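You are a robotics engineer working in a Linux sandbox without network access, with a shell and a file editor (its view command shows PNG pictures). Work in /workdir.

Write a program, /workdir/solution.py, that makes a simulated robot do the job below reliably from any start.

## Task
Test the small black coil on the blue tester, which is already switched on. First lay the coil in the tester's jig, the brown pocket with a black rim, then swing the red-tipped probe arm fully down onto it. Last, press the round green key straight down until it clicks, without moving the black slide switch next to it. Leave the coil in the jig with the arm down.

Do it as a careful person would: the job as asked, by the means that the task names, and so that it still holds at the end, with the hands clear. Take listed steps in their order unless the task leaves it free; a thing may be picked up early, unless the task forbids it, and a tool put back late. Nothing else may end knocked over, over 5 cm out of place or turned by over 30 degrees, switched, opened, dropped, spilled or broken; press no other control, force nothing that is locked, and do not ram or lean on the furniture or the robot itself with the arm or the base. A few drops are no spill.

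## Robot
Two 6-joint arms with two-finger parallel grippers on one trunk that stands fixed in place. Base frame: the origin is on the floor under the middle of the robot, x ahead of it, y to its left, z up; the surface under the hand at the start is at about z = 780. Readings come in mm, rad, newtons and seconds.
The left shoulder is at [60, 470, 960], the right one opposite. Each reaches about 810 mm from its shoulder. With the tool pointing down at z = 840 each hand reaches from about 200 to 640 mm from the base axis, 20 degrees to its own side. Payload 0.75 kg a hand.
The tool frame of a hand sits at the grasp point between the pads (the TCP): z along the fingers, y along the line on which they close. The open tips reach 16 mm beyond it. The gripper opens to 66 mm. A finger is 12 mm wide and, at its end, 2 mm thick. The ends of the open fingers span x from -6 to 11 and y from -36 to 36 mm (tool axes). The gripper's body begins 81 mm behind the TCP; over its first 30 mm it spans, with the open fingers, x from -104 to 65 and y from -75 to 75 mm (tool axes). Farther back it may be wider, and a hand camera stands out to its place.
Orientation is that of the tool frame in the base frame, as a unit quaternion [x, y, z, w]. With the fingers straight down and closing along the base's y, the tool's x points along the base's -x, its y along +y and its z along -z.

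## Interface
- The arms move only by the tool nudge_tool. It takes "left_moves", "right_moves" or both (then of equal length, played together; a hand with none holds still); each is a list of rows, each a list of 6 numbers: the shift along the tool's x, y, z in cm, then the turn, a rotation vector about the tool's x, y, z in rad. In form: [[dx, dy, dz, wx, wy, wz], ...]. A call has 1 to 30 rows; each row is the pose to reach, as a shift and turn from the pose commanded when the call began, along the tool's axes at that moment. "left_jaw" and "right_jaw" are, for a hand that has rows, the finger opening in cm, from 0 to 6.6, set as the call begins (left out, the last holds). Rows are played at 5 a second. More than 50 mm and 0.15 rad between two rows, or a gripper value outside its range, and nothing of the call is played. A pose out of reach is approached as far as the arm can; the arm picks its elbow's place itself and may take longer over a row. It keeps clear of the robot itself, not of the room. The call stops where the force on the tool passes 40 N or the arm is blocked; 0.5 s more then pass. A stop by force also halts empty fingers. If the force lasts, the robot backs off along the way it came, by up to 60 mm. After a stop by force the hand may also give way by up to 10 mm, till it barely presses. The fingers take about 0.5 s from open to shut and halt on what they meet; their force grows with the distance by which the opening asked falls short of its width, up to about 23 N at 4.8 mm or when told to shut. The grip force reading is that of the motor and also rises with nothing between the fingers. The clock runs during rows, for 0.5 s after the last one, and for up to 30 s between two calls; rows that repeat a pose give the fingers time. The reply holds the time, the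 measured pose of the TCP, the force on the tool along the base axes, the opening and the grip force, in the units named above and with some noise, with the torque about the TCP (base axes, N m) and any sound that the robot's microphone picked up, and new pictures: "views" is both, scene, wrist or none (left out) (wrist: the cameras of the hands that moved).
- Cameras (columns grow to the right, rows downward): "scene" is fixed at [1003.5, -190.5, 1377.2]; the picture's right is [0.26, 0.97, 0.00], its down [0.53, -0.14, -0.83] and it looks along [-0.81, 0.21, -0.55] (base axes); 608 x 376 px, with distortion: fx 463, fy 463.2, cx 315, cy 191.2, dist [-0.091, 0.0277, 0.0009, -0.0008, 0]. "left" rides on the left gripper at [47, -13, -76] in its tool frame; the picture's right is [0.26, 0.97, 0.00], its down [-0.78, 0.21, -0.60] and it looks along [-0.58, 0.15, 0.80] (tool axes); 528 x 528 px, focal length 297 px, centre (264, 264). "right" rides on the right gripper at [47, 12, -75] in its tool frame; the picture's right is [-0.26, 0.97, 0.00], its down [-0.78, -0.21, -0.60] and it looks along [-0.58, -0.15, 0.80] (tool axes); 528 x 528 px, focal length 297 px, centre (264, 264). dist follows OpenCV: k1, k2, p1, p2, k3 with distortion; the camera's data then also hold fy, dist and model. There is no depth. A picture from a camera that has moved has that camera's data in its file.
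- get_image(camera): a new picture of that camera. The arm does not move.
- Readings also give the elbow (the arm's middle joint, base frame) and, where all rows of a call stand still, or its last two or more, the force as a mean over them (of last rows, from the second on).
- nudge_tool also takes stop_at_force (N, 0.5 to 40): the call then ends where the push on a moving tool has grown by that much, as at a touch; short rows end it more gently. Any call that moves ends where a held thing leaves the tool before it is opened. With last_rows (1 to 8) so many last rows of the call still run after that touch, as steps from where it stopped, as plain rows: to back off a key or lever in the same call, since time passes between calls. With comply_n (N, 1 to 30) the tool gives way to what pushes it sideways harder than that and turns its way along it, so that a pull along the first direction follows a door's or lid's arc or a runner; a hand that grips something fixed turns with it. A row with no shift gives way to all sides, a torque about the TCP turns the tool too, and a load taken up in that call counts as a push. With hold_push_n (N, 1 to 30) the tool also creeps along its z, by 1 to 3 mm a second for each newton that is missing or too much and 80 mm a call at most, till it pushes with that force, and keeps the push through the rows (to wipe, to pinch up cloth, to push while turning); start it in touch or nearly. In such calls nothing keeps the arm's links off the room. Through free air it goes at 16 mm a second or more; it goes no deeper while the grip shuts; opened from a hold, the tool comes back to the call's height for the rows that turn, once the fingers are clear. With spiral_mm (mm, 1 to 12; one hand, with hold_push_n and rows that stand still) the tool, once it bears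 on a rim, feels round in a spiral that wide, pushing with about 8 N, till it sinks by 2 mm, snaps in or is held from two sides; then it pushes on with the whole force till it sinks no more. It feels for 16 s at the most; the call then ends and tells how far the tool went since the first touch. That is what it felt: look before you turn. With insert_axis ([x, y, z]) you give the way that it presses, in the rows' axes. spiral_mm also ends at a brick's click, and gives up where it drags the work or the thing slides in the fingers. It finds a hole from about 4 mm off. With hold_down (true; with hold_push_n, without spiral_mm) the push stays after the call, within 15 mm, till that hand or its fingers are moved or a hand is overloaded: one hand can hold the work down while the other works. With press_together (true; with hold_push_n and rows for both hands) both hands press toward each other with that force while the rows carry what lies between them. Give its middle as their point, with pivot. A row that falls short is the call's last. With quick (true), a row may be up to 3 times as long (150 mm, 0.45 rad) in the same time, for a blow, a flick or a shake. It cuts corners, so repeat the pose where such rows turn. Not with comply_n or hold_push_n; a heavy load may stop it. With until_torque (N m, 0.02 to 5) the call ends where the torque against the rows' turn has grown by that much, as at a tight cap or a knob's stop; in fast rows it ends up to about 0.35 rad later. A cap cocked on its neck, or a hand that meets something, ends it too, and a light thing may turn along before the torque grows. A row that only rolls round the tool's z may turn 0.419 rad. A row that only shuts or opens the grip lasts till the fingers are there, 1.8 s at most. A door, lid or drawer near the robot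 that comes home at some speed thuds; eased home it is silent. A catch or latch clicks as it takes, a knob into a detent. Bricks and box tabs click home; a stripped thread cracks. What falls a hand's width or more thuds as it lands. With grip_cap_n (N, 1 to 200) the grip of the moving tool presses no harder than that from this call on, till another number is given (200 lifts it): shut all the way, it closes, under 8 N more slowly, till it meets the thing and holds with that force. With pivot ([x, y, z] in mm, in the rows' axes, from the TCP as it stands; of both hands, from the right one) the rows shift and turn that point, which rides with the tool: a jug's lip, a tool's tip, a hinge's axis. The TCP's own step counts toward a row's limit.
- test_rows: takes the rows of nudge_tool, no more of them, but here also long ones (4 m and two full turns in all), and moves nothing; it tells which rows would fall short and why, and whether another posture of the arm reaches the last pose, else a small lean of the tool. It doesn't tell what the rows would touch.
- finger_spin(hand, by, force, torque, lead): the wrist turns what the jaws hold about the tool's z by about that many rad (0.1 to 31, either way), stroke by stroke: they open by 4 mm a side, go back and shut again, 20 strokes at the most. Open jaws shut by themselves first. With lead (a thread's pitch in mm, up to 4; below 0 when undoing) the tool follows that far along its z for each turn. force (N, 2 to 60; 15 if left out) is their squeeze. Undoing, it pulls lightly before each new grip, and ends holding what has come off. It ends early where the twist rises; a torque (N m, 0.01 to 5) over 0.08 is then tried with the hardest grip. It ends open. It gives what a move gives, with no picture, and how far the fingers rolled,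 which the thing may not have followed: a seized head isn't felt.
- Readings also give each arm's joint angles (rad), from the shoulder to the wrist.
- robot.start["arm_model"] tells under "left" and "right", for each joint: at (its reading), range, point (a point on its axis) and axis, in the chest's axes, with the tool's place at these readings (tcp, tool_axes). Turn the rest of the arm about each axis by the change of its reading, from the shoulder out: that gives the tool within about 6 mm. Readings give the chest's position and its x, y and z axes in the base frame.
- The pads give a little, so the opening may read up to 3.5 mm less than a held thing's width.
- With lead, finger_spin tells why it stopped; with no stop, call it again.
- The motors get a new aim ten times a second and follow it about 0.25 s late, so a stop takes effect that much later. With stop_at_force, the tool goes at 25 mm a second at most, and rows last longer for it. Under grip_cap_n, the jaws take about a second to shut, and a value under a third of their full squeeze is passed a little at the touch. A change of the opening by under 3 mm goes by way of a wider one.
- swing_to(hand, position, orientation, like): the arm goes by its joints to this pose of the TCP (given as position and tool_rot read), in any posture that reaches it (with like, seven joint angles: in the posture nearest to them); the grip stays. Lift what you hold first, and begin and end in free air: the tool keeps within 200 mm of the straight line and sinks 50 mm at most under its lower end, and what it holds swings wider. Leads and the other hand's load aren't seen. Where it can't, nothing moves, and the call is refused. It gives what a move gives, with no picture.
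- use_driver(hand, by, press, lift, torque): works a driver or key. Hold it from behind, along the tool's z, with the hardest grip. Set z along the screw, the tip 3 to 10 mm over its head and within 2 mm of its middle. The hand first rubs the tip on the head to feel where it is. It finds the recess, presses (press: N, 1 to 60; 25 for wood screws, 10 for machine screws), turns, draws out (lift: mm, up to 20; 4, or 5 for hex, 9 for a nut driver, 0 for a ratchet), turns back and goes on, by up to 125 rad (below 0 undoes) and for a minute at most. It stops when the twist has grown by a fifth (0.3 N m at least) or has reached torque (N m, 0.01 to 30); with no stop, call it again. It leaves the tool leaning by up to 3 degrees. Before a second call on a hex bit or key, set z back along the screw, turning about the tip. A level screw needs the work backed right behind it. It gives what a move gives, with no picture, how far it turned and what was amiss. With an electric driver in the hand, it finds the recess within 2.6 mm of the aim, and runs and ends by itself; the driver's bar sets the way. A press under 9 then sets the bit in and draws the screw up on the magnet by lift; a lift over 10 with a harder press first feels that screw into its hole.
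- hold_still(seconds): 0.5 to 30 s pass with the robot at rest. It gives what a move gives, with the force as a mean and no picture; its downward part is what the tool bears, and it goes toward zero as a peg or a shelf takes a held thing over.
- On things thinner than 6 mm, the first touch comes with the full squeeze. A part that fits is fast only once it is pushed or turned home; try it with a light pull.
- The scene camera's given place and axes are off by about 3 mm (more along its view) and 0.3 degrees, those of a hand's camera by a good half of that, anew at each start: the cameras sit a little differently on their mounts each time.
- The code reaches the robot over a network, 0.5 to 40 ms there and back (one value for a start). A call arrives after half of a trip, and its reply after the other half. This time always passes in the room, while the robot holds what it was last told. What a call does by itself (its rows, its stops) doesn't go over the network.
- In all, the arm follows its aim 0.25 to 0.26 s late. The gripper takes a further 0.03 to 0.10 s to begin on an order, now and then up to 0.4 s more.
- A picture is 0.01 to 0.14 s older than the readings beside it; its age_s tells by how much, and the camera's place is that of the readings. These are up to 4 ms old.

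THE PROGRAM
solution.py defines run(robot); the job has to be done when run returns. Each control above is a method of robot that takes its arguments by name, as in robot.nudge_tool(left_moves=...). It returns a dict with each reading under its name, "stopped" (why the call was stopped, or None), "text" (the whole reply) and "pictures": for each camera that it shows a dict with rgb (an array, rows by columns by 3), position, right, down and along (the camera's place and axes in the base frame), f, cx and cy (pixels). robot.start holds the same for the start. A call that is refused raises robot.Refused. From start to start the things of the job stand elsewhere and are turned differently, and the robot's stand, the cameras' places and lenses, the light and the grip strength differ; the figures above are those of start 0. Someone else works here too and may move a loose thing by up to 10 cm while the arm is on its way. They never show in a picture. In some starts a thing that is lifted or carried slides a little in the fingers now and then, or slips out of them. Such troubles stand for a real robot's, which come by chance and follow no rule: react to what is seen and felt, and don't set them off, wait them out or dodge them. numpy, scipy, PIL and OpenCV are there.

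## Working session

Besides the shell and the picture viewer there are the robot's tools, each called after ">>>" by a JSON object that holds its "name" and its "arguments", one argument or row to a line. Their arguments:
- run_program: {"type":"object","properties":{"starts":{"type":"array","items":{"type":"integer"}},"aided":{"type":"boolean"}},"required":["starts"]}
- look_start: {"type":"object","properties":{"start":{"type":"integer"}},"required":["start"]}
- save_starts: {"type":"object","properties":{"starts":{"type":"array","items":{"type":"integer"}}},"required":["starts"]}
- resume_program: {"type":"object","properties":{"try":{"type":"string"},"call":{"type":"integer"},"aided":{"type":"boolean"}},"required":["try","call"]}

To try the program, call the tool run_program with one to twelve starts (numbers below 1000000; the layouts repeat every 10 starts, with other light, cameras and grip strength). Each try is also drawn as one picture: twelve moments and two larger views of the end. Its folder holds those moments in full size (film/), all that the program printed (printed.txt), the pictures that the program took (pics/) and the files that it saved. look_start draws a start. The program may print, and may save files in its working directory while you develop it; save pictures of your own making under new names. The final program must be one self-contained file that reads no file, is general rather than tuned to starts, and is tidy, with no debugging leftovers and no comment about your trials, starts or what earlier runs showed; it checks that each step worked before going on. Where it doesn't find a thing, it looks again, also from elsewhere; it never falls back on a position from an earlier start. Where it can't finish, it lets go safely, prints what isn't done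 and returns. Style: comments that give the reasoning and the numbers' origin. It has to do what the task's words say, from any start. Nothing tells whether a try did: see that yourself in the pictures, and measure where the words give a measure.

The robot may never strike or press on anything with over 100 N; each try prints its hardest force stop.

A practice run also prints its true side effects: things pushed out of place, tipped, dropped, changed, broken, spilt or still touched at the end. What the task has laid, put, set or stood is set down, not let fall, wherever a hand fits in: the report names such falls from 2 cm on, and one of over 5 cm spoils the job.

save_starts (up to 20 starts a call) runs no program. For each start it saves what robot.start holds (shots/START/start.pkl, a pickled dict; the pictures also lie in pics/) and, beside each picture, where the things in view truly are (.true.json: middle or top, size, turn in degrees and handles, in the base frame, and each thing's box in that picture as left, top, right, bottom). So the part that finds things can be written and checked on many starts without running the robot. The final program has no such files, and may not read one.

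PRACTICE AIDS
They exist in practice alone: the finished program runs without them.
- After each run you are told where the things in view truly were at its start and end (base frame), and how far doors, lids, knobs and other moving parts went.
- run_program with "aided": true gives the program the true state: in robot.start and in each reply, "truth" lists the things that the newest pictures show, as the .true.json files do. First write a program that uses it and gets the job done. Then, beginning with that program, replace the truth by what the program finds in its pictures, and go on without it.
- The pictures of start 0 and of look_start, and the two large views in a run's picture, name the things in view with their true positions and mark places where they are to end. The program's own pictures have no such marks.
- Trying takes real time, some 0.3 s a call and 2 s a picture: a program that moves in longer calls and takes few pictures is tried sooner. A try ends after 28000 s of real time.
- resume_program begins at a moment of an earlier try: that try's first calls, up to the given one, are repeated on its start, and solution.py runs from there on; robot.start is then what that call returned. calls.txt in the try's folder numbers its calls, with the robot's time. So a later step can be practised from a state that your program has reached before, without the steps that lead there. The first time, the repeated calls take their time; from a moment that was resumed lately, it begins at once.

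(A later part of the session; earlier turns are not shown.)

View /workdir/dev/m.png

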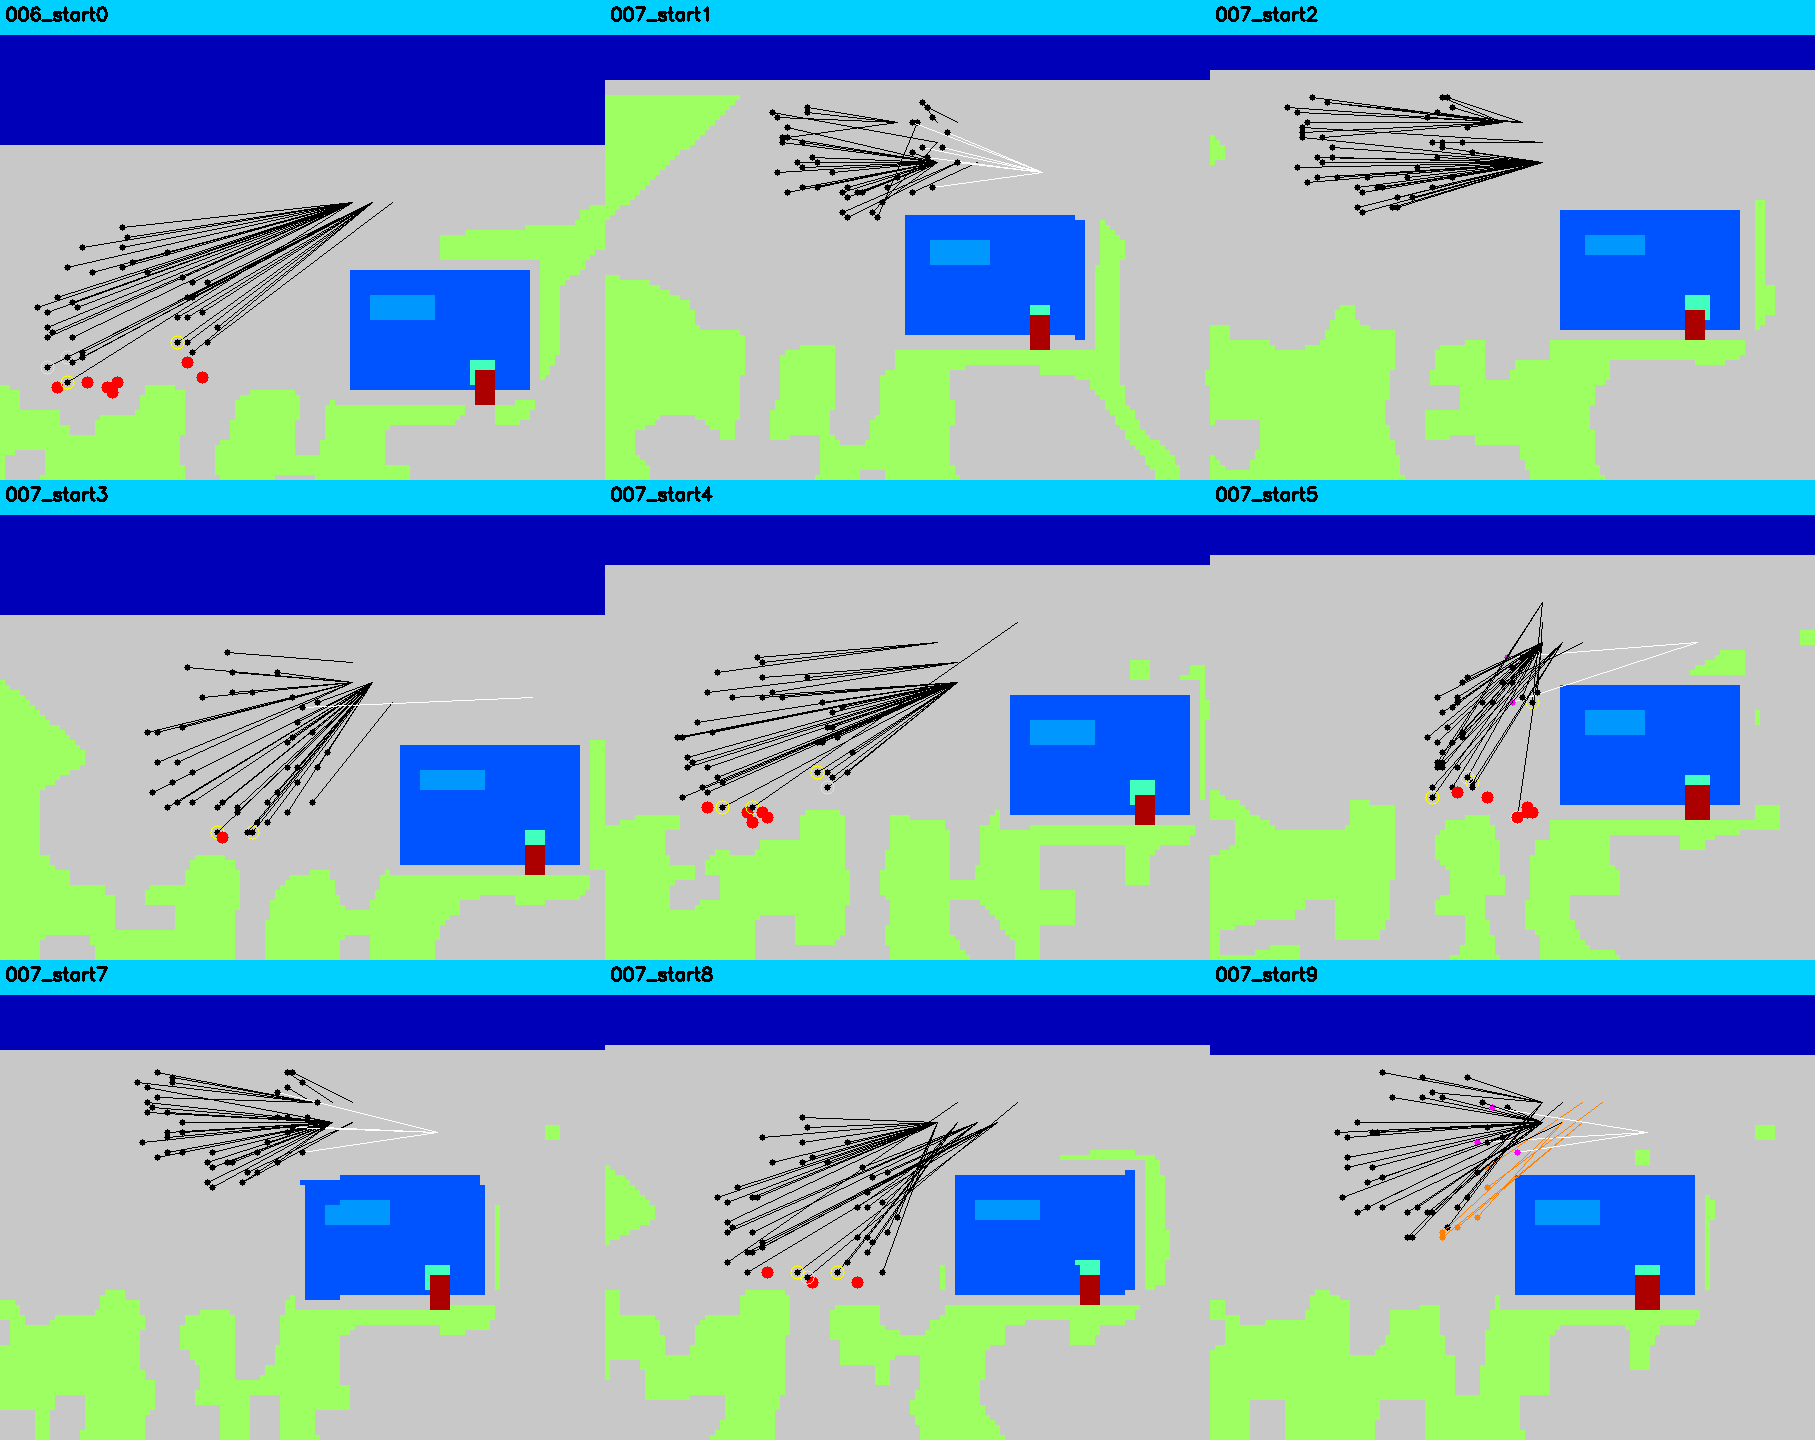

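```bash
cd /workdir && wc -l src/*.py && cat src/a_head.py src/b_vision.py
```

```text
  153 src/a_head.py
  339 src/b_vision.py
  269 src/c_arm.py
  150 src/d_estimate.py
  175 src/e_plan.py
  314 src/f_job.py
 1400 total
"""Test the coil: lay it in the jig, swing the probe arm down, press the green key.

The arms read their own pose some millimetres and degrees wrong, and the jig leaves the
coil only 3.5 mm a side. So each contact is aimed by a picture from close by, in which
the outlines of a measured model (tester, coil, fingers) are fitted to edges. The same
fits tell the offsets of the arm's joints, which makes the next move land where meant.

The jig lies out of reach of the hand on the coil's side. That hand therefore sets the
coil down on a bare patch of table that both hands reach, and the other one takes over.

Lengths are in mm and angles in rad. A pose is a 4 x 4 matrix, in the base frame unless
said otherwise.
"""
from collections import namedtuple
from itertools import islice, product

import cv2
import numpy as np
from scipy.ndimage import maximum_filter
from scipy.spatial.transform import Rotation

DEG = np.pi / 180
TABLE_Z = 780.0  # from the robot's description
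UP = np.array([0.0, 0.0, 1.0])

# The tester, measured in close pictures. Its frame lies on the table under its middle,
# with x from the jig to the hinge and y from the key to the jig. Rectangles are
# (x0, x1, y0, y1).
CASE, CASE_TOP = (-60, 60, -90, 90), 40.0
PANEL = (-53.4, -2.9, -83.7, 7.0)
DISPLAY, DISPLAY_TOP = (13.0, 41.4, -69.8, -7.1), 42.8
JIG, JIG_FLOOR, JIG_RIM = (-30.5, 2.5, 22.5, 67.5), 42.0, 45.0
SEAT = np.array([-14.0, 45.0, JIG_FLOOR])
KEY, KEY_RADIUS = np.array([-24.0, -58.0, 46.0]), 8.8  # the middle of its top
HINGE = np.array([40.0, 45.0, 70.0])
PROBE_UP = 105 * DEG  # 0 is down on the coil
RED_TIP = ((80.5, 100.2), (-9.0, 9.0), (-3.4, 6.6))  # along the probe arm, across, thick

# The coil, measured likewise: a rounded block on a brass strip, with a grey core between
# two copper terminals on top. Its frame lies under its middle, with x along the strip.
BLOCK, ROUNDING = ((-11.35, 11.35), (-12.0, 12.0), (0.5, 18.5)), 3.0
STRIP, STRIP_TOP = (-19.0, 19.0, -6.8, 6.8), 1.2
TERMINAL_X, TERMINAL_HALF, CORE_RADIUS, COIL_TOP = 9.6, 1.5, 3.3, 20.0

# A finger, measured in the hand cameras: (tool x, outward from the pad, tool z).
FINGERTIP = np.array([3.1, 0.0, 16.0])
FINGER_EDGES = (((-16.1, 3.9, -24), (-1.9, 0, 16)),
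                ((-1.9, 0, 16), (8.1, 0, 16)),
                ((8.1, 1.5, 16), (13.7, 16.4, -14)))
FINGER_HULL = ((-1.9, 0, 16), (8.1, 0, 16), (8.1, 2, 16), (16, 22, -25), (25, 4, -50),
               (25, 30, -50), (25, 6, -68), (20, 35, -68), (-32, 8, -68), (-32, 35, -68))
FULL_OPENING = 66.0


class Setback(Exception):
    """A step did not go as planned; it may be tried again."""


# ------------------------------------------------------------------------- geometry

def unit(vectors):
    return vectors / np.linalg.norm(vectors, axis=-1, keepdims=True)


def wrap(angle, period=2 * np.pi):
    return (angle + period / 2) % period - period / 2


def turn(rotation_vector):
    return cv2.Rodrigues(np.asarray(rotation_vector, float))[0]


def turn_vector(axes):
    return Rotation.from_matrix(axes).as_rotvec()


def frame(place=(0, 0, 0), axes=None):
    pose = np.eye(4)
    pose[:3, 3] = place
    if axes is not None:
        pose[:3, :3] = axes
    return pose


def inverse(pose):
    return frame(-pose[:3, :3].T @ pose[:3, 3], pose[:3, :3].T)


def apply(pose, points):
    return np.asarray(points, float) @ pose[:3, :3].T + pose[:3, 3]


def raised(pose, height):
    return frame(height * UP) @ pose


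def lying(x, y, yaw, z=TABLE_Z):
    """The pose of a thing that stands upright on a level surface."""
    return frame((x, y, z), turn(yaw * UP))


def yaw_of(pose):
    return np.arctan2(pose[1, 0], pose[0, 0])


def apart(first, second):
    """The level distance between two points."""
    return np.hypot(first[0] - second[0], first[1] - second[1])


def between(first, last):
    """Upright poses from one to the other, some 20 mm or 0.2 rad apart."""
    shift, swing = last[:3, 3] - first[:3, 3], wrap(yaw_of(last) - yaw_of(first))
    count = int(2 + max(np.linalg.norm(shift) / 20, abs(swing) / 0.2))
    return [frame(first[:3, 3] + part * shift, turn((yaw_of(first) + part * swing) * UP))
            for part in np.linspace(0, 1, count)]


def fingertips_at(point, heading, lean):
    """The tool pose with the fingertips round `point` and the camera toward `heading`.

    With a lean the fingers point toward the heading, and the hand's body draws back.
    """
    axes = turn(heading * UP) @ turn((0, -lean, 0)) @ np.diag([1.0, -1.0, -1.0])
    return frame(point - axes @ FINGERTIP, axes)


def corners(rectangle, z):
    """A level rectangle's corners, counter-clockwise from above."""
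    x0, x1, y0, y1 = rectangle
    return np.array([(x0, y0, z), (x1, y0, z), (x1, y1, z), (x0, y1, z)], float)


def within(points, rectangle, margin=0.0):
    x0, x1, y0, y1 = rectangle
    x, y = points[..., 0], points[..., 1]
    return (x > x0 - margin) & (x < x1 + margin) & (y > y0 - margin) & (y < y1 + margin)


def grid(rectangle, step, z):
    x0, x1, y0, y1 = rectangle
    x, y = np.meshgrid(np.arange(x0, x1 + step / 2, step), np.arange(y0, y1 + step / 2, step),
                       indexing="ij")
    return np.stack([x, y, np.full(x.shape, float(z))], axis=-1)


def rounded_box(extents, radius):
    """Points whose convex hull is the box with its edges rounded."""
    ball = unit(np.array([d for d in product((-2, -1, 0, 1, 2), repeat=3) if any(d)], float))
    core = np.array(list(product(*[(low + radius, high - radius) for low, high in extents])))
    return (core[:, None] + radius * ball).reshape(-1, 3)


# ------------------------------------------------------------------------- pictures

class Camera:
    """One picture, with the lens and the pose that took it."""

    def __init__(self, picture):
        axes = np.column_stack([picture[name] for name in ("right", "down", "along")])
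        self.pose = frame(picture["position"], Rotation.from_matrix(axes).as_matrix())
        self.focal = np.array([picture["f"], picture.get("fy", picture["f"])])
        self.centre = np.array([picture["cx"], picture["cy"]]) - 0.5  # to array indices
        self.distortion = picture.get("dist")
        rgb = cv2.GaussianBlur(picture["rgb"].astype(np.float32), (0, 0), 0.7)
        # The grey table is the largest bright thing in view. Scaling it to (1, 1, 1)
        # takes out exposure and colour cast; clipped pixels have lost their cast.
        pixels = rgb.reshape(-1, 3)
        pixels = pixels[pixels.max(axis=1) < 250]
        bright = pixels[pixels.min(axis=1) >= np.percentile(pixels.min(axis=1), 75)]
        self.rgb = rgb / np.maximum(np.median(bright, axis=0), 1)
        self.open = np.ones(rgb.shape[:2], np.uint8)  # 0 where something hides the view

    def pixels(self, points):
        """Where points, given in the camera's frame, fall in the picture."""
        xy = np.clip(points[..., :2] / np.maximum(points[..., 2:], 1.0), -20, 20)
        if self.distortion is not None:
            k1, k2, p1, p2, k3 = self.distortion
            x, y = np.moveaxis(np.clip(xy, -1.2, 1.2), -1, 0)  # beyond the picture anyway
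            r2 = x * x + y * y
            radial = 1 + r2 * (k1 + r2 * (k2 + r2 * k3))
            xy = np.stack([x * radial + 2 * p1 * x * y + p2 * (r2 + 2 * x * x),
                           y * radial + 2 * p2 * x * y + p1 * (r2 + 2 * y * y)], axis=-1)
        return xy * self.focal + self.centre

    def project(self, points):
        return self.pixels(apply(inverse(self.pose), points))

    def sample(self, pixels, image=None):
        """The colours at a 2-D array of pixels, and which of them are in plain view."""
        pixels = pixels.astype(np.float32)
        values = cv2.remap(self.rgb if image is None else image, pixels, None,
                           cv2.INTER_LINEAR, borderMode=cv2.BORDER_REPLICATE)
        return values, cv2.remap(self.open, pixels, None, cv2.INTER_NEAREST) > 0

    def hide(self, points, margin):
        """Ignore the pixels that a convex body, given in the camera's frame, covers."""
        hull = cv2.convexHull(np.round(self.pixels(points)).astype(np.int32))
        cv2.fillConvexPoly(self.open, hull, 0)
        cv2.polylines(self.open, [hull], True, 0, 2 * margin)


def tint(rgb, weights):
    """A colour difference relative to the brightness, so that shade does not change it."""
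    return rgb @ np.asarray(weights, np.float32) / (rgb.mean(axis=-1) + 0.15)


WARM, GREEN, RED = (1, 0, -1), (-0.7, 1, -0.3), (1, -1, 0)

# The kinds of edge: weights on (r, g, b) that make the inside higher than the outside,
# and the least step over 2 px, relative to the brightness there. That is about a third
# of what such edges show in a soft picture.
Edge = namedtuple("Edge", "weights least")
EDGES = {
    "panel": Edge((1, 0, 0), 0.10),
    "display": Edge((0.4, 0.4, 0.2), 0.15),
    "jig": Edge((1.2, -0.1, -1), 0.06),
    "key": Edge((-1, 0.7, 0), 0.10),
    "red": Edge((0.7, -1, 0), 0.10),
    "black": Edge((-0.4, -0.4, -0.2), 0.10),
    "brass": Edge((0.3, 0, -1), 0.07),
    "copper": Edge((1, 0, -1), 0.05),
    "core": Edge((0.4, 0.4, 0.2), 0.06),
}


def along_lines(starts, ends, spacing):
    """Evenly spaced points on a chain of lines, and the lines' directions there."""
    starts, ends = np.asarray(starts, float), np.asarray(ends, float)
    lengths = np.linalg.norm(ends - starts, axis=1)
    total = np.cumsum(lengths)
    count = max(1, round(total[-1] / spacing))
    marks = (np.arange(count) + 0.5) * total[-1] / count
    line = np.searchsorted(total, marks)
    directions = unit(ends[line] - starts[line])
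    return ends[line] - (total[line] - marks)[:, None] * directions, directions


def around(polygon, spacing):
    return along_lines(polygon, np.roll(polygon, -1, axis=0), spacing)


def spokes(count):
    angles = np.arange(count) * 2 * np.pi / count
    return np.column_stack([np.cos(angles), np.sin(angles), np.zeros(count)])


def silhouette(body, pose):
    """The corners of a convex body's outline, counter-clockwise as the camera sees it."""
    seen = apply(pose, body)
    flat = (1000 * seen[:, :2] / np.maximum(seen[:, 2:], 1.0)).astype(np.float32)
    return body[cv2.convexHull(flat, clockwise=True, returnPoints=False).ravel()]


def behind(points, polygon, pose):
    """Which points the camera sees inside a convex, counter-clockwise polygon."""
    rays = apply(pose, polygon)
    return (apply(pose, points) @ np.cross(rays, np.roll(rays, -1, axis=0)).T < 0).all(axis=1)


# An outline is a list of (kind, points, directions) in the thing's own frame, running
# counter-clockwise round the inside. `pose` is that of the thing in the camera's frame.

def tester_outline(pose):
    eye = inverse(pose)[:3, 3]
    # A wall of the jig that faces the camera meets the floor; the others hide its edge.
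    floor = corners(JIG, JIG_FLOOR)
    ends = np.roll(floor, -1, axis=0)
    facing = np.cross(ends - floor, eye - floor)[:, 2] > 0
    lift = np.where(facing, 0, JIG_RIM - JIG_FLOOR)[:, None] * UP
    # Of the key only the far half of the top's rim stands against the panel.
    far = spokes(24)[spokes(24) @ (eye - KEY) < KEY_RADIUS]
    return [("panel", *around(corners(PANEL, CASE_TOP), 4)),
            ("display", *around(corners(DISPLAY, DISPLAY_TOP), 4)),
            ("jig", *along_lines(floor + lift, ends + lift, 3)),
            ("key", KEY + KEY_RADIUS * far, np.cross(UP, far))]


BLOCK_BODY = rounded_box(BLOCK, ROUNDING)
COIL_BODY = np.vstack([BLOCK_BODY, corners(STRIP, 0)])
RED_BODY = rounded_box(RED_TIP, ROUNDING)


def coil_outline(pose):
    block, strip = silhouette(BLOCK_BODY, pose), silhouette(corners(STRIP, STRIP_TOP), pose)
    outline = [("core", COIL_TOP * UP + CORE_RADIUS * spokes(12), np.cross(UP, spokes(12)))]
    for kind, polygon, other in (("black", block, strip), ("brass", strip, block)):
        points, directions = around(polygon, 2)
        free = ~behind(points, other, pose)
        outline.append((kind, points[free], directions[free]))
    for x in (-TERMINAL_X, TERMINAL_X):
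        top = (x - TERMINAL_HALF, x + TERMINAL_HALF, -TERMINAL_HALF, TERMINAL_HALF)
        body = np.vstack([corners(top, COIL_TOP), corners(top, BLOCK[2][1])])
        outline.append(("copper", *around(silhouette(body, pose), 1.5)))
    return outline


def red_tip_outline(pose):
    return [("red", *around(silhouette(RED_BODY, pose), 2))]


def on_finger(points, side, opening):
    return (np.asarray(points, float) + (0, opening / 2, 0)) * (1, side, 1)


def finger_outline(opening):
    starts, ends = np.transpose(FINGER_EDGES, (1, 0, 2))
    # One finger is the other's mirror image, so its edges run the other way.
    return [("black", *along_lines(on_finger(a, side, opening), on_finger(b, side, opening), 2))
            for side, a, b in ((-1, starts, ends), (1, ends, starts))]


def probe_pose(angle):
    """The probe arm in the tester's frame, with x from the hinge to the red tip."""
    return frame(HINGE, turn((0, angle, 0)) @ turn(np.pi * UP))


class Trace:
    """An outline as it falls in a picture."""

    def __init__(self, camera, pose, outline):
        parts = outline(pose)
        self.camera = camera
        self.kinds = np.concatenate([[kind] * len(points) for kind, points, _ in parts])
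        self.points = np.vstack([part[1] for part in parts])
        directions = np.vstack([part[2] for part in parts])
        self.at = camera.pixels(apply(pose, self.points))
        along = camera.pixels(apply(pose, self.points + 0.1 * directions)) - self.at
        self.outward = unit(np.column_stack([-along[:, 1], along[:, 0]]) + 1e-9)

    def steps(self, shifts, width):
        """The step across each point after each of its shifts, in units of its least one."""
        middle, across = self.at[:, None] + shifts, width / 2 * self.outward[:, None]
        inner, inner_open = self.camera.sample(middle - across)
        outer, outer_open = self.camera.sample(middle + across)
        weights = [np.divide(*EDGES[kind]) for kind in self.kinds]
        step = np.einsum("nkc,nc->nk", inner - outer, weights)
        return step, (inner + outer).mean(axis=-1) / 2 + 0.15, inner_open & outer_open

    def best_shift(self, reach):
        """The shift of the whole, up to `reach` px, that meets most edges, and its score."""
        spacing = max(1.0, reach / 16)
        shifts = grid((-reach, reach, -reach, reach), spacing, 0)[..., :2].reshape(-1, 2)
        step, light, visible = self.steps(shifts, 3 + spacing)
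        met = np.clip(step / light, 0, 2) * visible
        # Each kind has an equal say: the small marks are the telling ones.
        scores = sum(met[self.kinds == kind].mean(axis=0) for kind in np.unique(self.kinds))
        return shifts[scores.argmax()], scores.max()

    def edges(self, reach):
        """Seek each point's edge up to `reach` px to either side.

        Gives the edges' pixels, which of them were found, and which points are in view.
        """
        offsets = np.arange(-reach - 0.5, reach + 0.6, 0.5)
        step, light, visible = self.steps(offsets[:, None] * self.outward[:, None], 2)
        middle = step[:, 1:-1]
        peaks = (middle >= step[:, :-2]) & (middle > step[:, 2:]) & visible[:, 1:-1]
        nearness = 1 - 0.5 * np.abs(offsets[1:-1]) / reach
        rows, best = np.arange(len(step)), 1 + np.argmax(middle * peaks * nearness, axis=1)
        before, peak, after = (step[rows, best + k] for k in (-1, 0, 1))
        vertex = 0.25 * (before - after) / np.minimum(before - 2 * peak + after, -1e-6)
        return (self.at + (offsets[best] + vertex)[:, None] * self.outward,
                peaks[rows, best - 1] & (peak > light[rows, best]), visible[:, len(offsets) // 2])


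def solve(misses, guess, mean, cov, scale):
    """Gauss-Newton on pixel misses and a Gaussian prior; misses beyond `scale` fade out."""
    state, prior = guess.copy(), np.linalg.inv(cov)
    probes = np.diag(1e-2 * np.sqrt(np.diag(cov)))
    for _ in range(3):
        miss = misses(state)
        slopes = np.column_stack([(misses(state + d) - miss) / d.sum() for d in probes])
        weighted = slopes.T / (1 + (miss / scale) ** 2) / max(scale, 1.0) ** 2
        information = weighted @ slopes + prior
        state -= np.linalg.solve(information, weighted @ miss + prior @ (state - mean))
    return state, np.linalg.inv(information)


# `matched` counts the outline points that end within 1.2 px of an edge, and `share`
# gives their part of those in view, for each kind of edge.
Fit = namedtuple("Fit", "state cov matched share")


def refine(camera, placing, outline, mean, cov, guess, reach):
    """Draw an outline that is within `reach` px of its edges onto them."""
    # Blur and glare shift all edges in or out by some 0.4 px. That is fitted too, as
    # the last unknown, so that it does not pass for a change of distance.
    state, mean, cov = np.append(guess, 0.0), np.append(mean, 0.0), np.pad(cov, (0, 1))
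    cov[-1, -1] = 0.4 ** 2
    for span in (reach, reach * 0.7, reach / 2, reach / 4, 0):
        span = max(2, round(span))
        trace = Trace(camera, placing(state[:-1]), outline)
        edges, found, in_view = trace.edges(span)

        def misses(s):
            pixels = camera.pixels(apply(placing(s[:-1]), trace.points))
            return ((pixels - edges) * trace.outward).sum(axis=1)[found] + s[-1]

        state, fitted_cov = solve(misses, state, mean, cov, span / 3)
    matched = trace.kinds[found][np.abs(misses(state)) < 1.2]
    share = {kind: np.sum(matched == kind) / max(np.sum(trace.kinds[in_view] == kind), 6)
             for kind in EDGES}
    return Fit(state[:-1], fitted_cov[:-1, :-1], len(matched), share)


def fit_outline(camera, placing, outline, mean, cov, reach, guesses=None):
    """Fit a state to a picture; `placing(state)` is the thing's pose in the camera's frame.

    Each guess is first shifted in the picture by up to `reach` mm, since edges alone
    would lock on their neighbours; the two that do best are refined.
    """
    starts = []
    for guess in [mean] if guesses is None else guesses:
        pose = placing(guess)
        trace = Trace(camera, pose, outline)
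        px_per_mm = camera.focal[0] / max(apply(pose, trace.points)[:, 2].mean(), 60)
        starts.append((*trace.best_shift(reach * px_per_mm), guess, trace, px_per_mm))
    fits = []
    for shift, _, guess, trace, px_per_mm in sorted(starts, key=lambda start: -start[1])[:2]:

        def misses(s):
            return (camera.pixels(apply(placing(s), trace.points)) - trace.at - shift).ravel()

        shifted = solve(misses, guess, guess, cov, 10)[0]
        fits.append(refine(camera, placing, outline, mean, cov, shifted, max(4, 3 * px_per_mm)))
    return max(fits, key=lambda fit: sum(fit.share.values()))


WORKSPACE = (150, 750, -600, 600)  # the part of the table that the hands reach, and a rim


def spot_tester(camera):
    """Search the whole table for the tester's colours; gives (x, y, yaw) or None."""
    step = 4.0
    cells = grid(WORKSPACE, step, TABLE_Z + CASE_TOP)
    rgb, visible = camera.sample(camera.project(cells))
    # Each colour counts fully from about the tint that it has in a pale picture.
    warm = tint(rgb, WARM)
    colours = np.stack([-warm / 0.25, warm / 0.35, tint(rgb, GREEN) / 0.35], axis=-1)
    colours = (np.clip(colours, 0, 1) * visible[..., None]).astype(np.float32)
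    colours = np.pad(colours, ((30, 30), (30, 30), (0, 0)))
    best, best_score = None, 1.2  # of 3 at most; one colour alone gives up to 1
    for yaw in np.arange(72) * 5 * DEG:
        local = grid((-120, 120, -120, 120), step, 0) @ turn(yaw * UP)
        jig = within(local, JIG)
        key = np.linalg.norm(local[..., :2] - KEY[:2], axis=-1) < KEY_RADIUS
        blue = within(local, CASE) & ~(within(local, PANEL) | within(local, DISPLAY, 4)
                                       | within(local, JIG, 5))
        near = within(local, CASE, 12)
        pattern = np.stack([part / part.sum() - (near & ~part) / (near & ~part).sum()
                            for part in (blue, jig, key)], axis=-1).astype(np.float32)
        scores = cv2.matchTemplate(colours, pattern, cv2.TM_CCORR)
        if scores.max() > best_score:
            best_score = scores.max()
            best = np.array([*cells.reshape(-1, 3)[scores.argmax(), :2], yaw])
    return best


def looks_bare(camera, cells):
    """Which of these points the picture shows as bare table: grey, light and smooth."""
    light = cv2.GaussianBlur(np.log(camera.rgb.mean(axis=-1) + 0.1), (0, 0), 1.0)
    slope = maximum_filter(np.hypot(*np.gradient(light)), 3)
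    pixels = camera.project(cells)
    rgb, visible = camera.sample(pixels)
    # Shadows halve the light at most; stains tint it by under 0.2 and change it by
    # under 5 % a pixel.
    return (visible & (rgb.mean(axis=-1) > 0.4) & (np.abs(tint(rgb, WARM)) < 0.2)
            & (camera.sample(pixels, slope)[0] < 0.05))


def spot_dark_blocks(camera):
    """Points of the table where something dark of the coil's size stands, the best first."""
    cells = grid(WORKSPACE, 2.0, TABLE_Z + COIL_TOP / 2)
    rgb, visible = camera.sample(camera.project(cells))
    light = rgb.mean(axis=-1)
    # 18 mm lie within the block from any side; the opening removes its glinting core.
    block = cv2.blur(cv2.morphologyEx(light, cv2.MORPH_OPEN, np.ones((7, 7))), (9, 9))

    def ring(image):  # at 34 mm it clears the coil even in a slanting view
        return np.array([np.roll(image, shift, (0, 1))
                         for shift in np.round(17 * spokes(16)[:, :2]).astype(int)])

    # A low rank allows for a neighbour on one side, not for the corner of a dark thing.
    surround = np.sort(ring(cv2.blur(light * visible, (3, 3))), axis=0)[5]
    contrast = (surround - block) / (surround + 0.15)
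    contrast *= cv2.erode(np.uint8(visible), np.ones((5, 5)))
    peaks = (contrast == maximum_filter(contrast, 13)) & (contrast > 0.2)
    scores = contrast * (0.2 + ring(looks_bare(camera, cells)).mean(axis=0))
    return list(cells[peaks][np.argsort(-scores[peaks])] - COIL_TOP / 2 * UP)
```

```bash
cd /workdir && cat src/c_arm.py src/d_estimate.py
```

```text
# ----------------------------------------------------------------------------- arms

JOINTS = [0, 1, 3, 4, 5, 6]  # the third of the seven readings is no joint on these arms
# Measured by moving to and fro: each joint's stiffness (N m/rad), and the torque that
# the readings show while it creeps forward or backward against its friction (N m).
# Uncorrected, that friction leaves the tool up to 20 mm off in height.
STIFFNESS = np.array([150.0, 145.0, 190.0, 80.0, 75.0, 15.0])
FRICTION_FORWARD = np.array([-0.3, -1.85, -1.55, -0.09, -0.31, -0.03])
FRICTION_BACKWARD = np.array([0.3, 3.3, 2.0, 0.09, 0.31, 0.03])
WRIST = np.array([0.0, 0.0, -200.0])  # in the tool frame, from the arm model
# The links span 606 mm. Nearer to that, friction alone reads as the 40 N of a force stop.
WRIST_REACH = 589.0
# Heights for the fingertips: over the open cartons, and over the tallest thing, a bottle.
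CLEAR_Z, TRAVEL_Z = TABLE_Z + 120, TABLE_Z + 240


class Link:
    """Passes calls to the robot; keeps the newest readings and all that was heard."""

    def __init__(self, robot):
        self.robot = robot
        self.readings = dict(robot.start)
        self.heard = ""

    def call(self, control, **arguments):
        reply = getattr(self.robot, control)(**arguments)
        self.readings.update(reply)
        self.heard += str(reply.get("heard", ""))
        return reply

    def picture(self, camera):
        return self.call("get_image", camera=camera)["pictures"][camera]


class Arm:
    """One arm, moved in true poses: those of its joint readings plus `offsets`."""

    def __init__(self, link, side, offsets):
        self.link, self.side, self.offsets = link, side, offsets
        start = link.robot.start
        model = start["arm_model"][side]
        chest = frame(start["chest position"], np.transpose(start["chest axes"]))
        self.rest = np.array(model["at"])[JOINTS]
        self.limits = np.array(model["range"])[JOINTS]
        self.points = apply(chest, model["point"])[JOINTS]
        self.axes = unit(np.array(model["axis"])[JOINTS] @ chest[:3, :3].T)
        self.tool = chest @ frame(model["tcp"], turn(turn_vector(np.transpose(model["tool_axes"]))))
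        self.shoulder = self.points[1]
        self.mount_error = None  # of the hand camera's place, in the tool frame
        # Rows count from the commanded pose, which no reading tells. It is kept track of
        # exactly; only after a stop is it a mean over the landings since.
        self.commanded, self.landings = self.joints(), np.inf

    def read(self, name):
        return np.array(self.link.readings[f"{self.side}_{name}"])

    @property
    def opening(self):
        return float(self.read("gripper_width"))

    def chain(self, joints):
        """The tool's pose at these joint angles, and the joints' axes and points."""
        motion, axes, points = np.eye(4), [], []
        for axis, point, angle in zip(self.axes, self.points, joints - self.rest):
            axes.append(motion[:3, :3] @ axis)
            points.append(apply(motion, point))
            rotation = turn(axis * angle)
            motion = motion @ frame(point - rotation @ point, rotation)
        return motion @ self.tool, np.array(axes), np.array(points)

    def forward(self, joints):
        return self.chain(joints)[0]

    def jacobian(self, joints, point=(0, 0, 0)):
        """How a point of the tool shifts and turns with each joint."""
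        pose, axes, points = self.chain(joints)
        return np.vstack([np.cross(axes, apply(pose, point) - points).T, axes.T])

    def joints_for(self, pose, seed):
        joints = np.array(seed, float)
        for _ in range(40):
            now = self.forward(joints)
            error = np.append(pose[:3, 3] - now[:3, 3], turn_vector(pose[:3, :3] @ now[:3, :3].T))
            change = np.linalg.lstsq(self.jacobian(joints), error, rcond=None)[0]
            if np.abs(change).max() < 1e-5:
                return joints
            joints += change * min(1, 0.3 / np.abs(change).max())
        return None

    def joints(self):
        """The joint readings, refined by the tool's pose, which is given more finely."""
        pose = frame(self.read("position"), Rotation.from_quat(self.read("tool_rot")).as_matrix())
        rough = self.read("joint angles")[JOINTS]
        fine = self.joints_for(pose, rough)
        return rough if fine is None else fine

    def pose(self):
        return self.forward(self.joints() + self.offsets)

    def posture(self, pose, spare=15.0):
        """The joint angles that reach a pose with the elbow up, or None.

        A plan leaves `spare` mm of reach, and as many 1/75 rad at the joints' stops,
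        for the corrections that the pictures will bring.
        """
        wrist = apply(pose, WRIST)
        if not 220 + spare < np.linalg.norm(wrist - self.shoulder) < WRIST_REACH - spare:
            return None
        seed = self.rest.copy()
        seed[0] += self.axes[0, 2] * wrap(self.bearing(wrist) - self.bearing(apply(self.tool, WRIST)))
        twist = self.forward(seed)[:3, :3].T @ pose[:3, :3]
        seed[5] += np.arctan2(twist[1, 0], twist[0, 0]) * np.sign(self.axes[5] @ self.tool[:3, 2])
        joints = self.joints_for(pose, seed)
        if joints is None:
            return None
        joints[5] = wrap(joints[5])
        margin = min(np.min(joints - self.limits[:, 0]), np.min(self.limits[:, 1] - joints))
        return joints if margin > spare / 75 else None

    def bearing(self, point):
        return np.arctan2(point[1] - self.shoulder[1], point[0] - self.shoulder[0])

    def drawn_in(self, pose):
        """The pose, shifted level toward the shoulder as far as the reach demands."""
        out = apply(pose, WRIST) - self.shoulder
        allowed = np.sqrt(max((WRIST_REACH - 14) ** 2 - out[2] ** 2, 0))
        excess = max(0, 1 - allowed / np.linalg.norm(out[:2]))
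        return frame((*(-excess * out[:2]), 0)) @ pose

    def path(self, poses, step):
        """True joint angles along straight lines through the poses, `step` mm apart."""
        path = [self.joints() + self.offsets]
        for pose in poses:
            first, last = path[-1], self.posture(pose, spare=0)
            if last is None:
                raise Setback(f"the {self.side} hand does not reach its goal")
            start = self.forward(first)[:3, 3]
            count = int(1 + max(np.linalg.norm(pose[:3, 3] - start) / step,
                                np.abs(last - first).max() / 0.12))
            for part in np.arange(1, count + 1) / count:
                # Blending the joints turns the wrist the way round that its stops allow.
                blend = first + part * (last - first)
                on_line = frame(start + part * (pose[:3, 3] - start), self.forward(blend)[:3, :3])
                joints = self.joints_for(on_line if part == 1 else self.drawn_in(on_line), blend)
                path.append(blend if joints is None else joints)

    def command(self, joints, change, push=0.0):
        """What to command so that the joints, moving by `change`, come to rest as given."""
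        friction = np.where(change > 0, FRICTION_FORWARD, FRICTION_BACKWARD)
        # A joint that is to stay put is held in the middle of its dead band.
        friction = np.where(np.abs(change) < 3e-4, (FRICTION_FORWARD + FRICTION_BACKWARD) / 2,
                            friction)
        return joints - (friction + self.jacobian(joints, FINGERTIP)[2] / 1000 * push) / STIFFNESS

    def play(self, commands, **options):
        """Send commanded joint angles as rows of poses."""
        rows = [self.forward(self.commanded)]
        for joints in commands:
            before = rows[-1]
            shift = inverse(before) @ self.forward(joints)
            rotation = turn_vector(shift[:3, :3])
            # A row may be 50 mm and 0.15 rad long.
            count = int(1 + max(np.linalg.norm(shift[:3, 3]) / 47, np.linalg.norm(rotation) / 0.14))
            rows += [before @ frame(shift[:3, 3] * k / count, turn(rotation * k / count))
                     for k in range(1, count + 1)]
        try:
            for first in range(0, len(rows) - 1, 20):  # 20 rows turn by less than half a turn
                shifts = [inverse(rows[first]) @ row for row in rows[first + 1:first + 21]]
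                options[f"{self.side}_moves"] = [
                    np.append(shift[:3, 3] / 10, turn_vector(shift[:3, :3])).tolist()
                    for shift in shifts]
                stopped = self.link.call("nudge_tool", **options)["stopped"]
                if stopped:
                    raise Setback(f"the {self.side} arm was stopped: {stopped}")
        except (Setback, self.link.robot.Refused):
            # The torques tell roughly where the command now lies; the readings put the
            # friction's force at the wrist.
            joints = self.joints()
            load = np.append(self.read("ft_force") / 1000, self.read("torque"))
            self.commanded = joints - self.jacobian(joints, WRIST).T @ load / STIFFNESS
            self.landings = 0
            raise
        self.commanded = commands[-1]

    def move(self, *poses, step=30.0, push=None):
        """Go through the poses, `step` mm a row; into a contact, with `push` N downward."""
        path = self.path(poses, step) - self.offsets
        pushes = np.linspace(0, push or 0, len(path))[1:]
        self.play([self.command(*row) for row in zip(path[1:], np.diff(path, axis=0), pushes)])
        if push is None:
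            self.landings += 1
            self.commanded = self.commanded + (self.joints() - path[-1]) / self.landings

    def miss(self, pose):
        """How far the worse of the two fingertips is from where `pose` would put it."""
        tips = FINGERTIP + np.outer((-0.5, 0.5), (0, self.opening, 0))
        return np.linalg.norm(apply(pose, tips) - apply(self.pose(), tips), axis=1).max()

    def settle(self, pose, step=10.0):
        """Move to within 3 mm of a pose; each call lands some 1.5 mm off along each axis."""
        for _ in range(5):
            if self.miss(pose) > 3:
                self.move(pose, step=step)

    def above(self, pose):
        """The poses by which the hand leaves a place upward."""
        z = apply(pose, FINGERTIP)[2]
        return [self.drawn_in(raised(pose, level - z)) for level in (CLEAR_Z, TRAVEL_Z)
                if level > z + 10]

    def travel(self, pose):
        """Go to a pose by way of the height at which nothing is in the way."""
        self.move(*self.above(self.pose()), *self.above(pose)[::-1], pose, step=40)

    def overview(self, point):
        """A high pose from which the camera sees a point, leaning out as far as need be."""
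        bearing = self.bearing(point)
        for lean in np.arange(0, 31, 10) * DEG:
            # The fingers hide what lies beyond their tips; 6 degrees ahead is in the clear.
            back = (TRAVEL_Z - point[2]) * np.tan(lean + 6 * DEG)
            tips = (point[0] - back * np.cos(bearing), point[1] - back * np.sin(bearing), TRAVEL_Z)
            pose = fingertips_at(tips, bearing + np.pi, -lean)
            if self.posture(pose) is not None:
                break
        return self.drawn_in(pose)

    def park(self):
        """Wait high on the arm's own side, out of the other's way and the cameras' view."""
        tips = (300, 0.8 * self.shoulder[1], TRAVEL_Z)
        pose = fingertips_at(tips, self.bearing(tips) + np.pi, 0)
        if self.miss(pose) > 40:
            self.travel(pose)

    def grip(self, opening, cap=200.0):
        """Set the fingers, pressing with `cap` N at most, and wait for them."""
        # They may start 0.5 s late and take a second under a cap.
        self.play([self.command(self.joints(), np.zeros(6))] * 6, grip_cap_n=cap,
                  **{f"{self.side}_jaw": opening / 10})

    def look(self):
        picture = self.link.picture(self.side)
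        if self.mount_error is None:
            self.check_mount(Camera(picture))
        return HandCamera(self, picture)

    def check_mount(self, camera):
        """Find where the camera truly sits by the fingers' edges; it is some 2 mm off."""
        mount = inverse(self.forward(self.joints())) @ camera.pose
        fit = fit_outline(camera, lambda error: inverse(frame(error) @ mount),
                          lambda _: finger_outline(self.opening), np.zeros(3), np.eye(3) * 4, 5)
        self.mount_error = fit.state if fit.share["black"] > 0.6 else np.zeros(3)


class HandCamera(Camera):
    """A hand camera's picture, put at the arm's true pose and with the fingers masked."""

    def __init__(self, arm, picture):
        super().__init__(picture)
        self.arm, self.joints = arm, arm.joints()
        self.mount = frame(arm.mount_error) @ inverse(arm.forward(self.joints)) @ self.pose
        self.pose = self.pose_with(arm.offsets)
        for side in (-1, 1):
            self.hide(apply(inverse(self.mount), on_finger(FINGER_HULL, side, arm.opening)), 3)

    def pose_with(self, offsets):
        return self.arm.forward(self.joints + offsets) @ self.mount


# ----------------------------------------------------------------- where things are

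# The state that the pictures refine: both arms' joint offsets, then the tester's x, y
# and yaw. The offsets are of a few degrees, and vary a little with the posture.
SLOTS = {"left": slice(0, 6), "right": slice(6, 12), "tester": slice(12, 15)}
OFFSET_SPREAD = np.array([1.0, 1.0, 1.5, 2.0, 3.0, 2.5]) * DEG
OFFSET_DRIFT = np.array([0.1, 0.1, 0.15, 0.3, 0.3, 0.3]) * DEG
ANY_YAW = np.arange(12) * 15 * DEG  # both ends of the coil look alike


def nudged(coil, change):
    """A coil's pose, shifted along and turned about its own axes through its middle."""
    middle = COIL_TOP / 2 * UP
    return coil @ frame(middle + change[:3], turn(change[3:])) @ frame(-middle)


def on_tester(coil):
    return coil[2, 3] > TABLE_Z + CASE_TOP / 2


def shows_coil(fit, kinds=("core", "copper", "black")):
    """The coil meets over 80 % of these edges on average, and other dark things 70 % at most."""
    return np.mean([fit.share[kind] for kind in kinds]) > 0.77


class Estimate:
    """What the pictures have told so far about the arms' offsets and the tester."""

    def __init__(self):
        self.state = np.zeros(15)
        self.cov = np.diag([*OFFSET_SPREAD, *OFFSET_SPREAD, 1, 1, 1]) ** 2
        self.tester_known = False
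        self.calibrated = set()  # the arms whose cameras have seen the tester

    @property
    def tester(self):
        return lying(*self.state[SLOTS["tester"]])

    @property
    def seat(self):
        """The coil's pose in the jig."""
        return self.tester @ lying(*SEAT[:2], np.pi / 2, SEAT[2])

    def off_seat(self, coil):
        """How far a coil's underside is from the seat: along the jig, across, and up."""
        return np.abs(apply(inverse(self.seat), coil[:3, 3]))

    def find_tester(self, camera, spread):
        """Search a picture for the tester, trusting the camera's pose to `spread` mm."""
        place = spot_tester(camera)
        if place is not None:
            fit = fit_outline(camera, lambda s: inverse(camera.pose) @ lying(*s), tester_outline,
                              place, np.diag([10, 10, 0.1]) ** 2, 8)
            slots = SLOTS["tester"]
            self.state[slots] = fit.state
            self.cov[slots], self.cov[:, slots] = 0, 0
            self.cov[slots, slots] = np.diag([spread, spread, spread / 6 * DEG]) ** 2
            self.tester_known, self.calibrated = True, set()

    def drifted(self, arm):
        cov, slots = self.cov.copy(), SLOTS[arm.side]
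        cov[slots, slots] += np.diag(OFFSET_DRIFT ** 2)
        return cov

    def adopt(self, fit, camera):
        self.state[:], self.cov = fit.state[:15], fit.cov[:15, :15]
        camera.pose = camera.pose_with(camera.arm.offsets)

    def fit_tester(self, camera, place):
        slots, tester = SLOTS[camera.arm.side], SLOTS["tester"]
        guesses = [np.append(self.state[:12], place + (0, 0, yaw)) for yaw in (-5 * DEG, 0, 5 * DEG)]
        fit = fit_outline(camera, lambda s: inverse(camera.pose_with(s[slots])) @ lying(*s[tester]),
                          tester_outline, self.state, self.drifted(camera.arm), 14, guesses)
        note('tester', camera, fit)
        if fit.matched < 45 or fit.share["panel"] < 0.7:  # a true fit has twice as many, and all
            return False
        self.adopt(fit, camera)
        self.calibrated.add(camera.arm)
        return True

    def see_tester(self, camera):
        """Refine the estimate by a hand's picture of the tester."""
        known = self.state[SLOTS["tester"]]
        if self.fit_tester(camera, known):
            return
        if camera.arm not in self.calibrated:  # its offsets may put the view 45 mm out
            place = spot_tester(camera)
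            if place is not None and apart(place, known) < 45:
                place[2] = known[2] + wrap(place[2] - known[2])
                if self.fit_tester(camera, place):
                    return
        self.tester_known = False
        raise Setback("the tester is not to be seen where it was")

    def see_coil(self, camera, near, reach, yaws=(-15 * DEG, 0, 15 * DEG)):
        """The pose of the coil, standing within `reach` mm of `near`, or None."""
        slots = SLOTS[camera.arm.side]
        cov = np.pad(self.drifted(camera.arm), (0, 6))
        # On the tester it may rest on the jig's rim, 3 mm high; on the table it is level.
        give = 1.5 if on_tester(near) else 0.4
        cov[15:, 15:] = np.diag([reach, reach, give, 2 * give * DEG, 2 * give * DEG, 1]) ** 2
        mean = np.append(self.state, np.zeros(6))
        fit = fit_outline(camera, lambda s: inverse(camera.pose_with(s[slots])) @ nudged(near, s[15:]),
                          coil_outline, mean, cov, reach, [np.append(mean[:-1], yaw) for yaw in yaws])
        coil = nudged(near, fit.state[15:])
        note('coil', camera, fit, coil)
        if on_tester(near):  # the block's black does not stand out against it
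            found = (shows_coil(fit, ("core", "copper"))
                     and within(apply(inverse(self.tester), coil[:3, 3]), CASE))
        else:
            found = shows_coil(fit)
        if not found:
            return None
        self.adopt(fit, camera)
        return lying(coil[0, 3], coil[1, 3], yaw_of(coil), coil[2, 3])

    def find_coil(self, camera):
        """Search a hand's picture for the coil, on the tester and on the table."""
        tiles = apply(self.tester, grid((-40, 40, -67.5, 67.5), 45, JIG_FLOOR).reshape(-1, 3))
        places = [(point, 25) for point in tiles] + [(p, 15) for p in spot_dark_blocks(camera)[:4]]
        for point, reach in places:
            if camera.sample(camera.project(point[None, None]))[1].all():
                coil = self.see_coil(camera, frame(point), reach, ANY_YAW)
                if coil is not None:
                    return coil
        return None

    def see_probe(self, camera):
        """The probe arm's angle, to about a degree, or None if its red tip does not show."""
        fit = fit_outline(
            camera, lambda s: inverse(camera.pose) @ self.tester @ probe_pose(s[0]) @ frame(s[1:]),
            red_tip_outline, np.array([PROBE_UP / 2, 0, 0, 0]), np.diag([2, 0.5, 1, 0.5]) ** 2, 5,
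            [np.array([angle, 0, 0, 0]) for angle in np.linspace(0, PROBE_UP, 22)])
        note('probe', camera, fit)
        return fit.state[0] if fit.share["red"] > 0.75 and fit.matched > 15 else None


def see_held(camera, held):
    """Measure how the coil sits in the fingers, given how it last did, and mask it."""
    across = np.abs(held[1, :3])  # the pads fix it along this axis, and leave it to turn about it
    spread = np.append(4 - 3 * across, (2 + 3 * across) * DEG)
    fit = fit_outline(camera, lambda s: inverse(camera.mount) @ nudged(held, s), coil_outline,
                      np.zeros(6), np.diag(spread) ** 2, 9)
    note('held', camera, fit, nudged(held, fit.state))
    if shows_coil(fit):
        held = nudged(held, fit.state)
    camera.hide(apply(inverse(camera.mount) @ held, COIL_BODY), 4)
    return held
```

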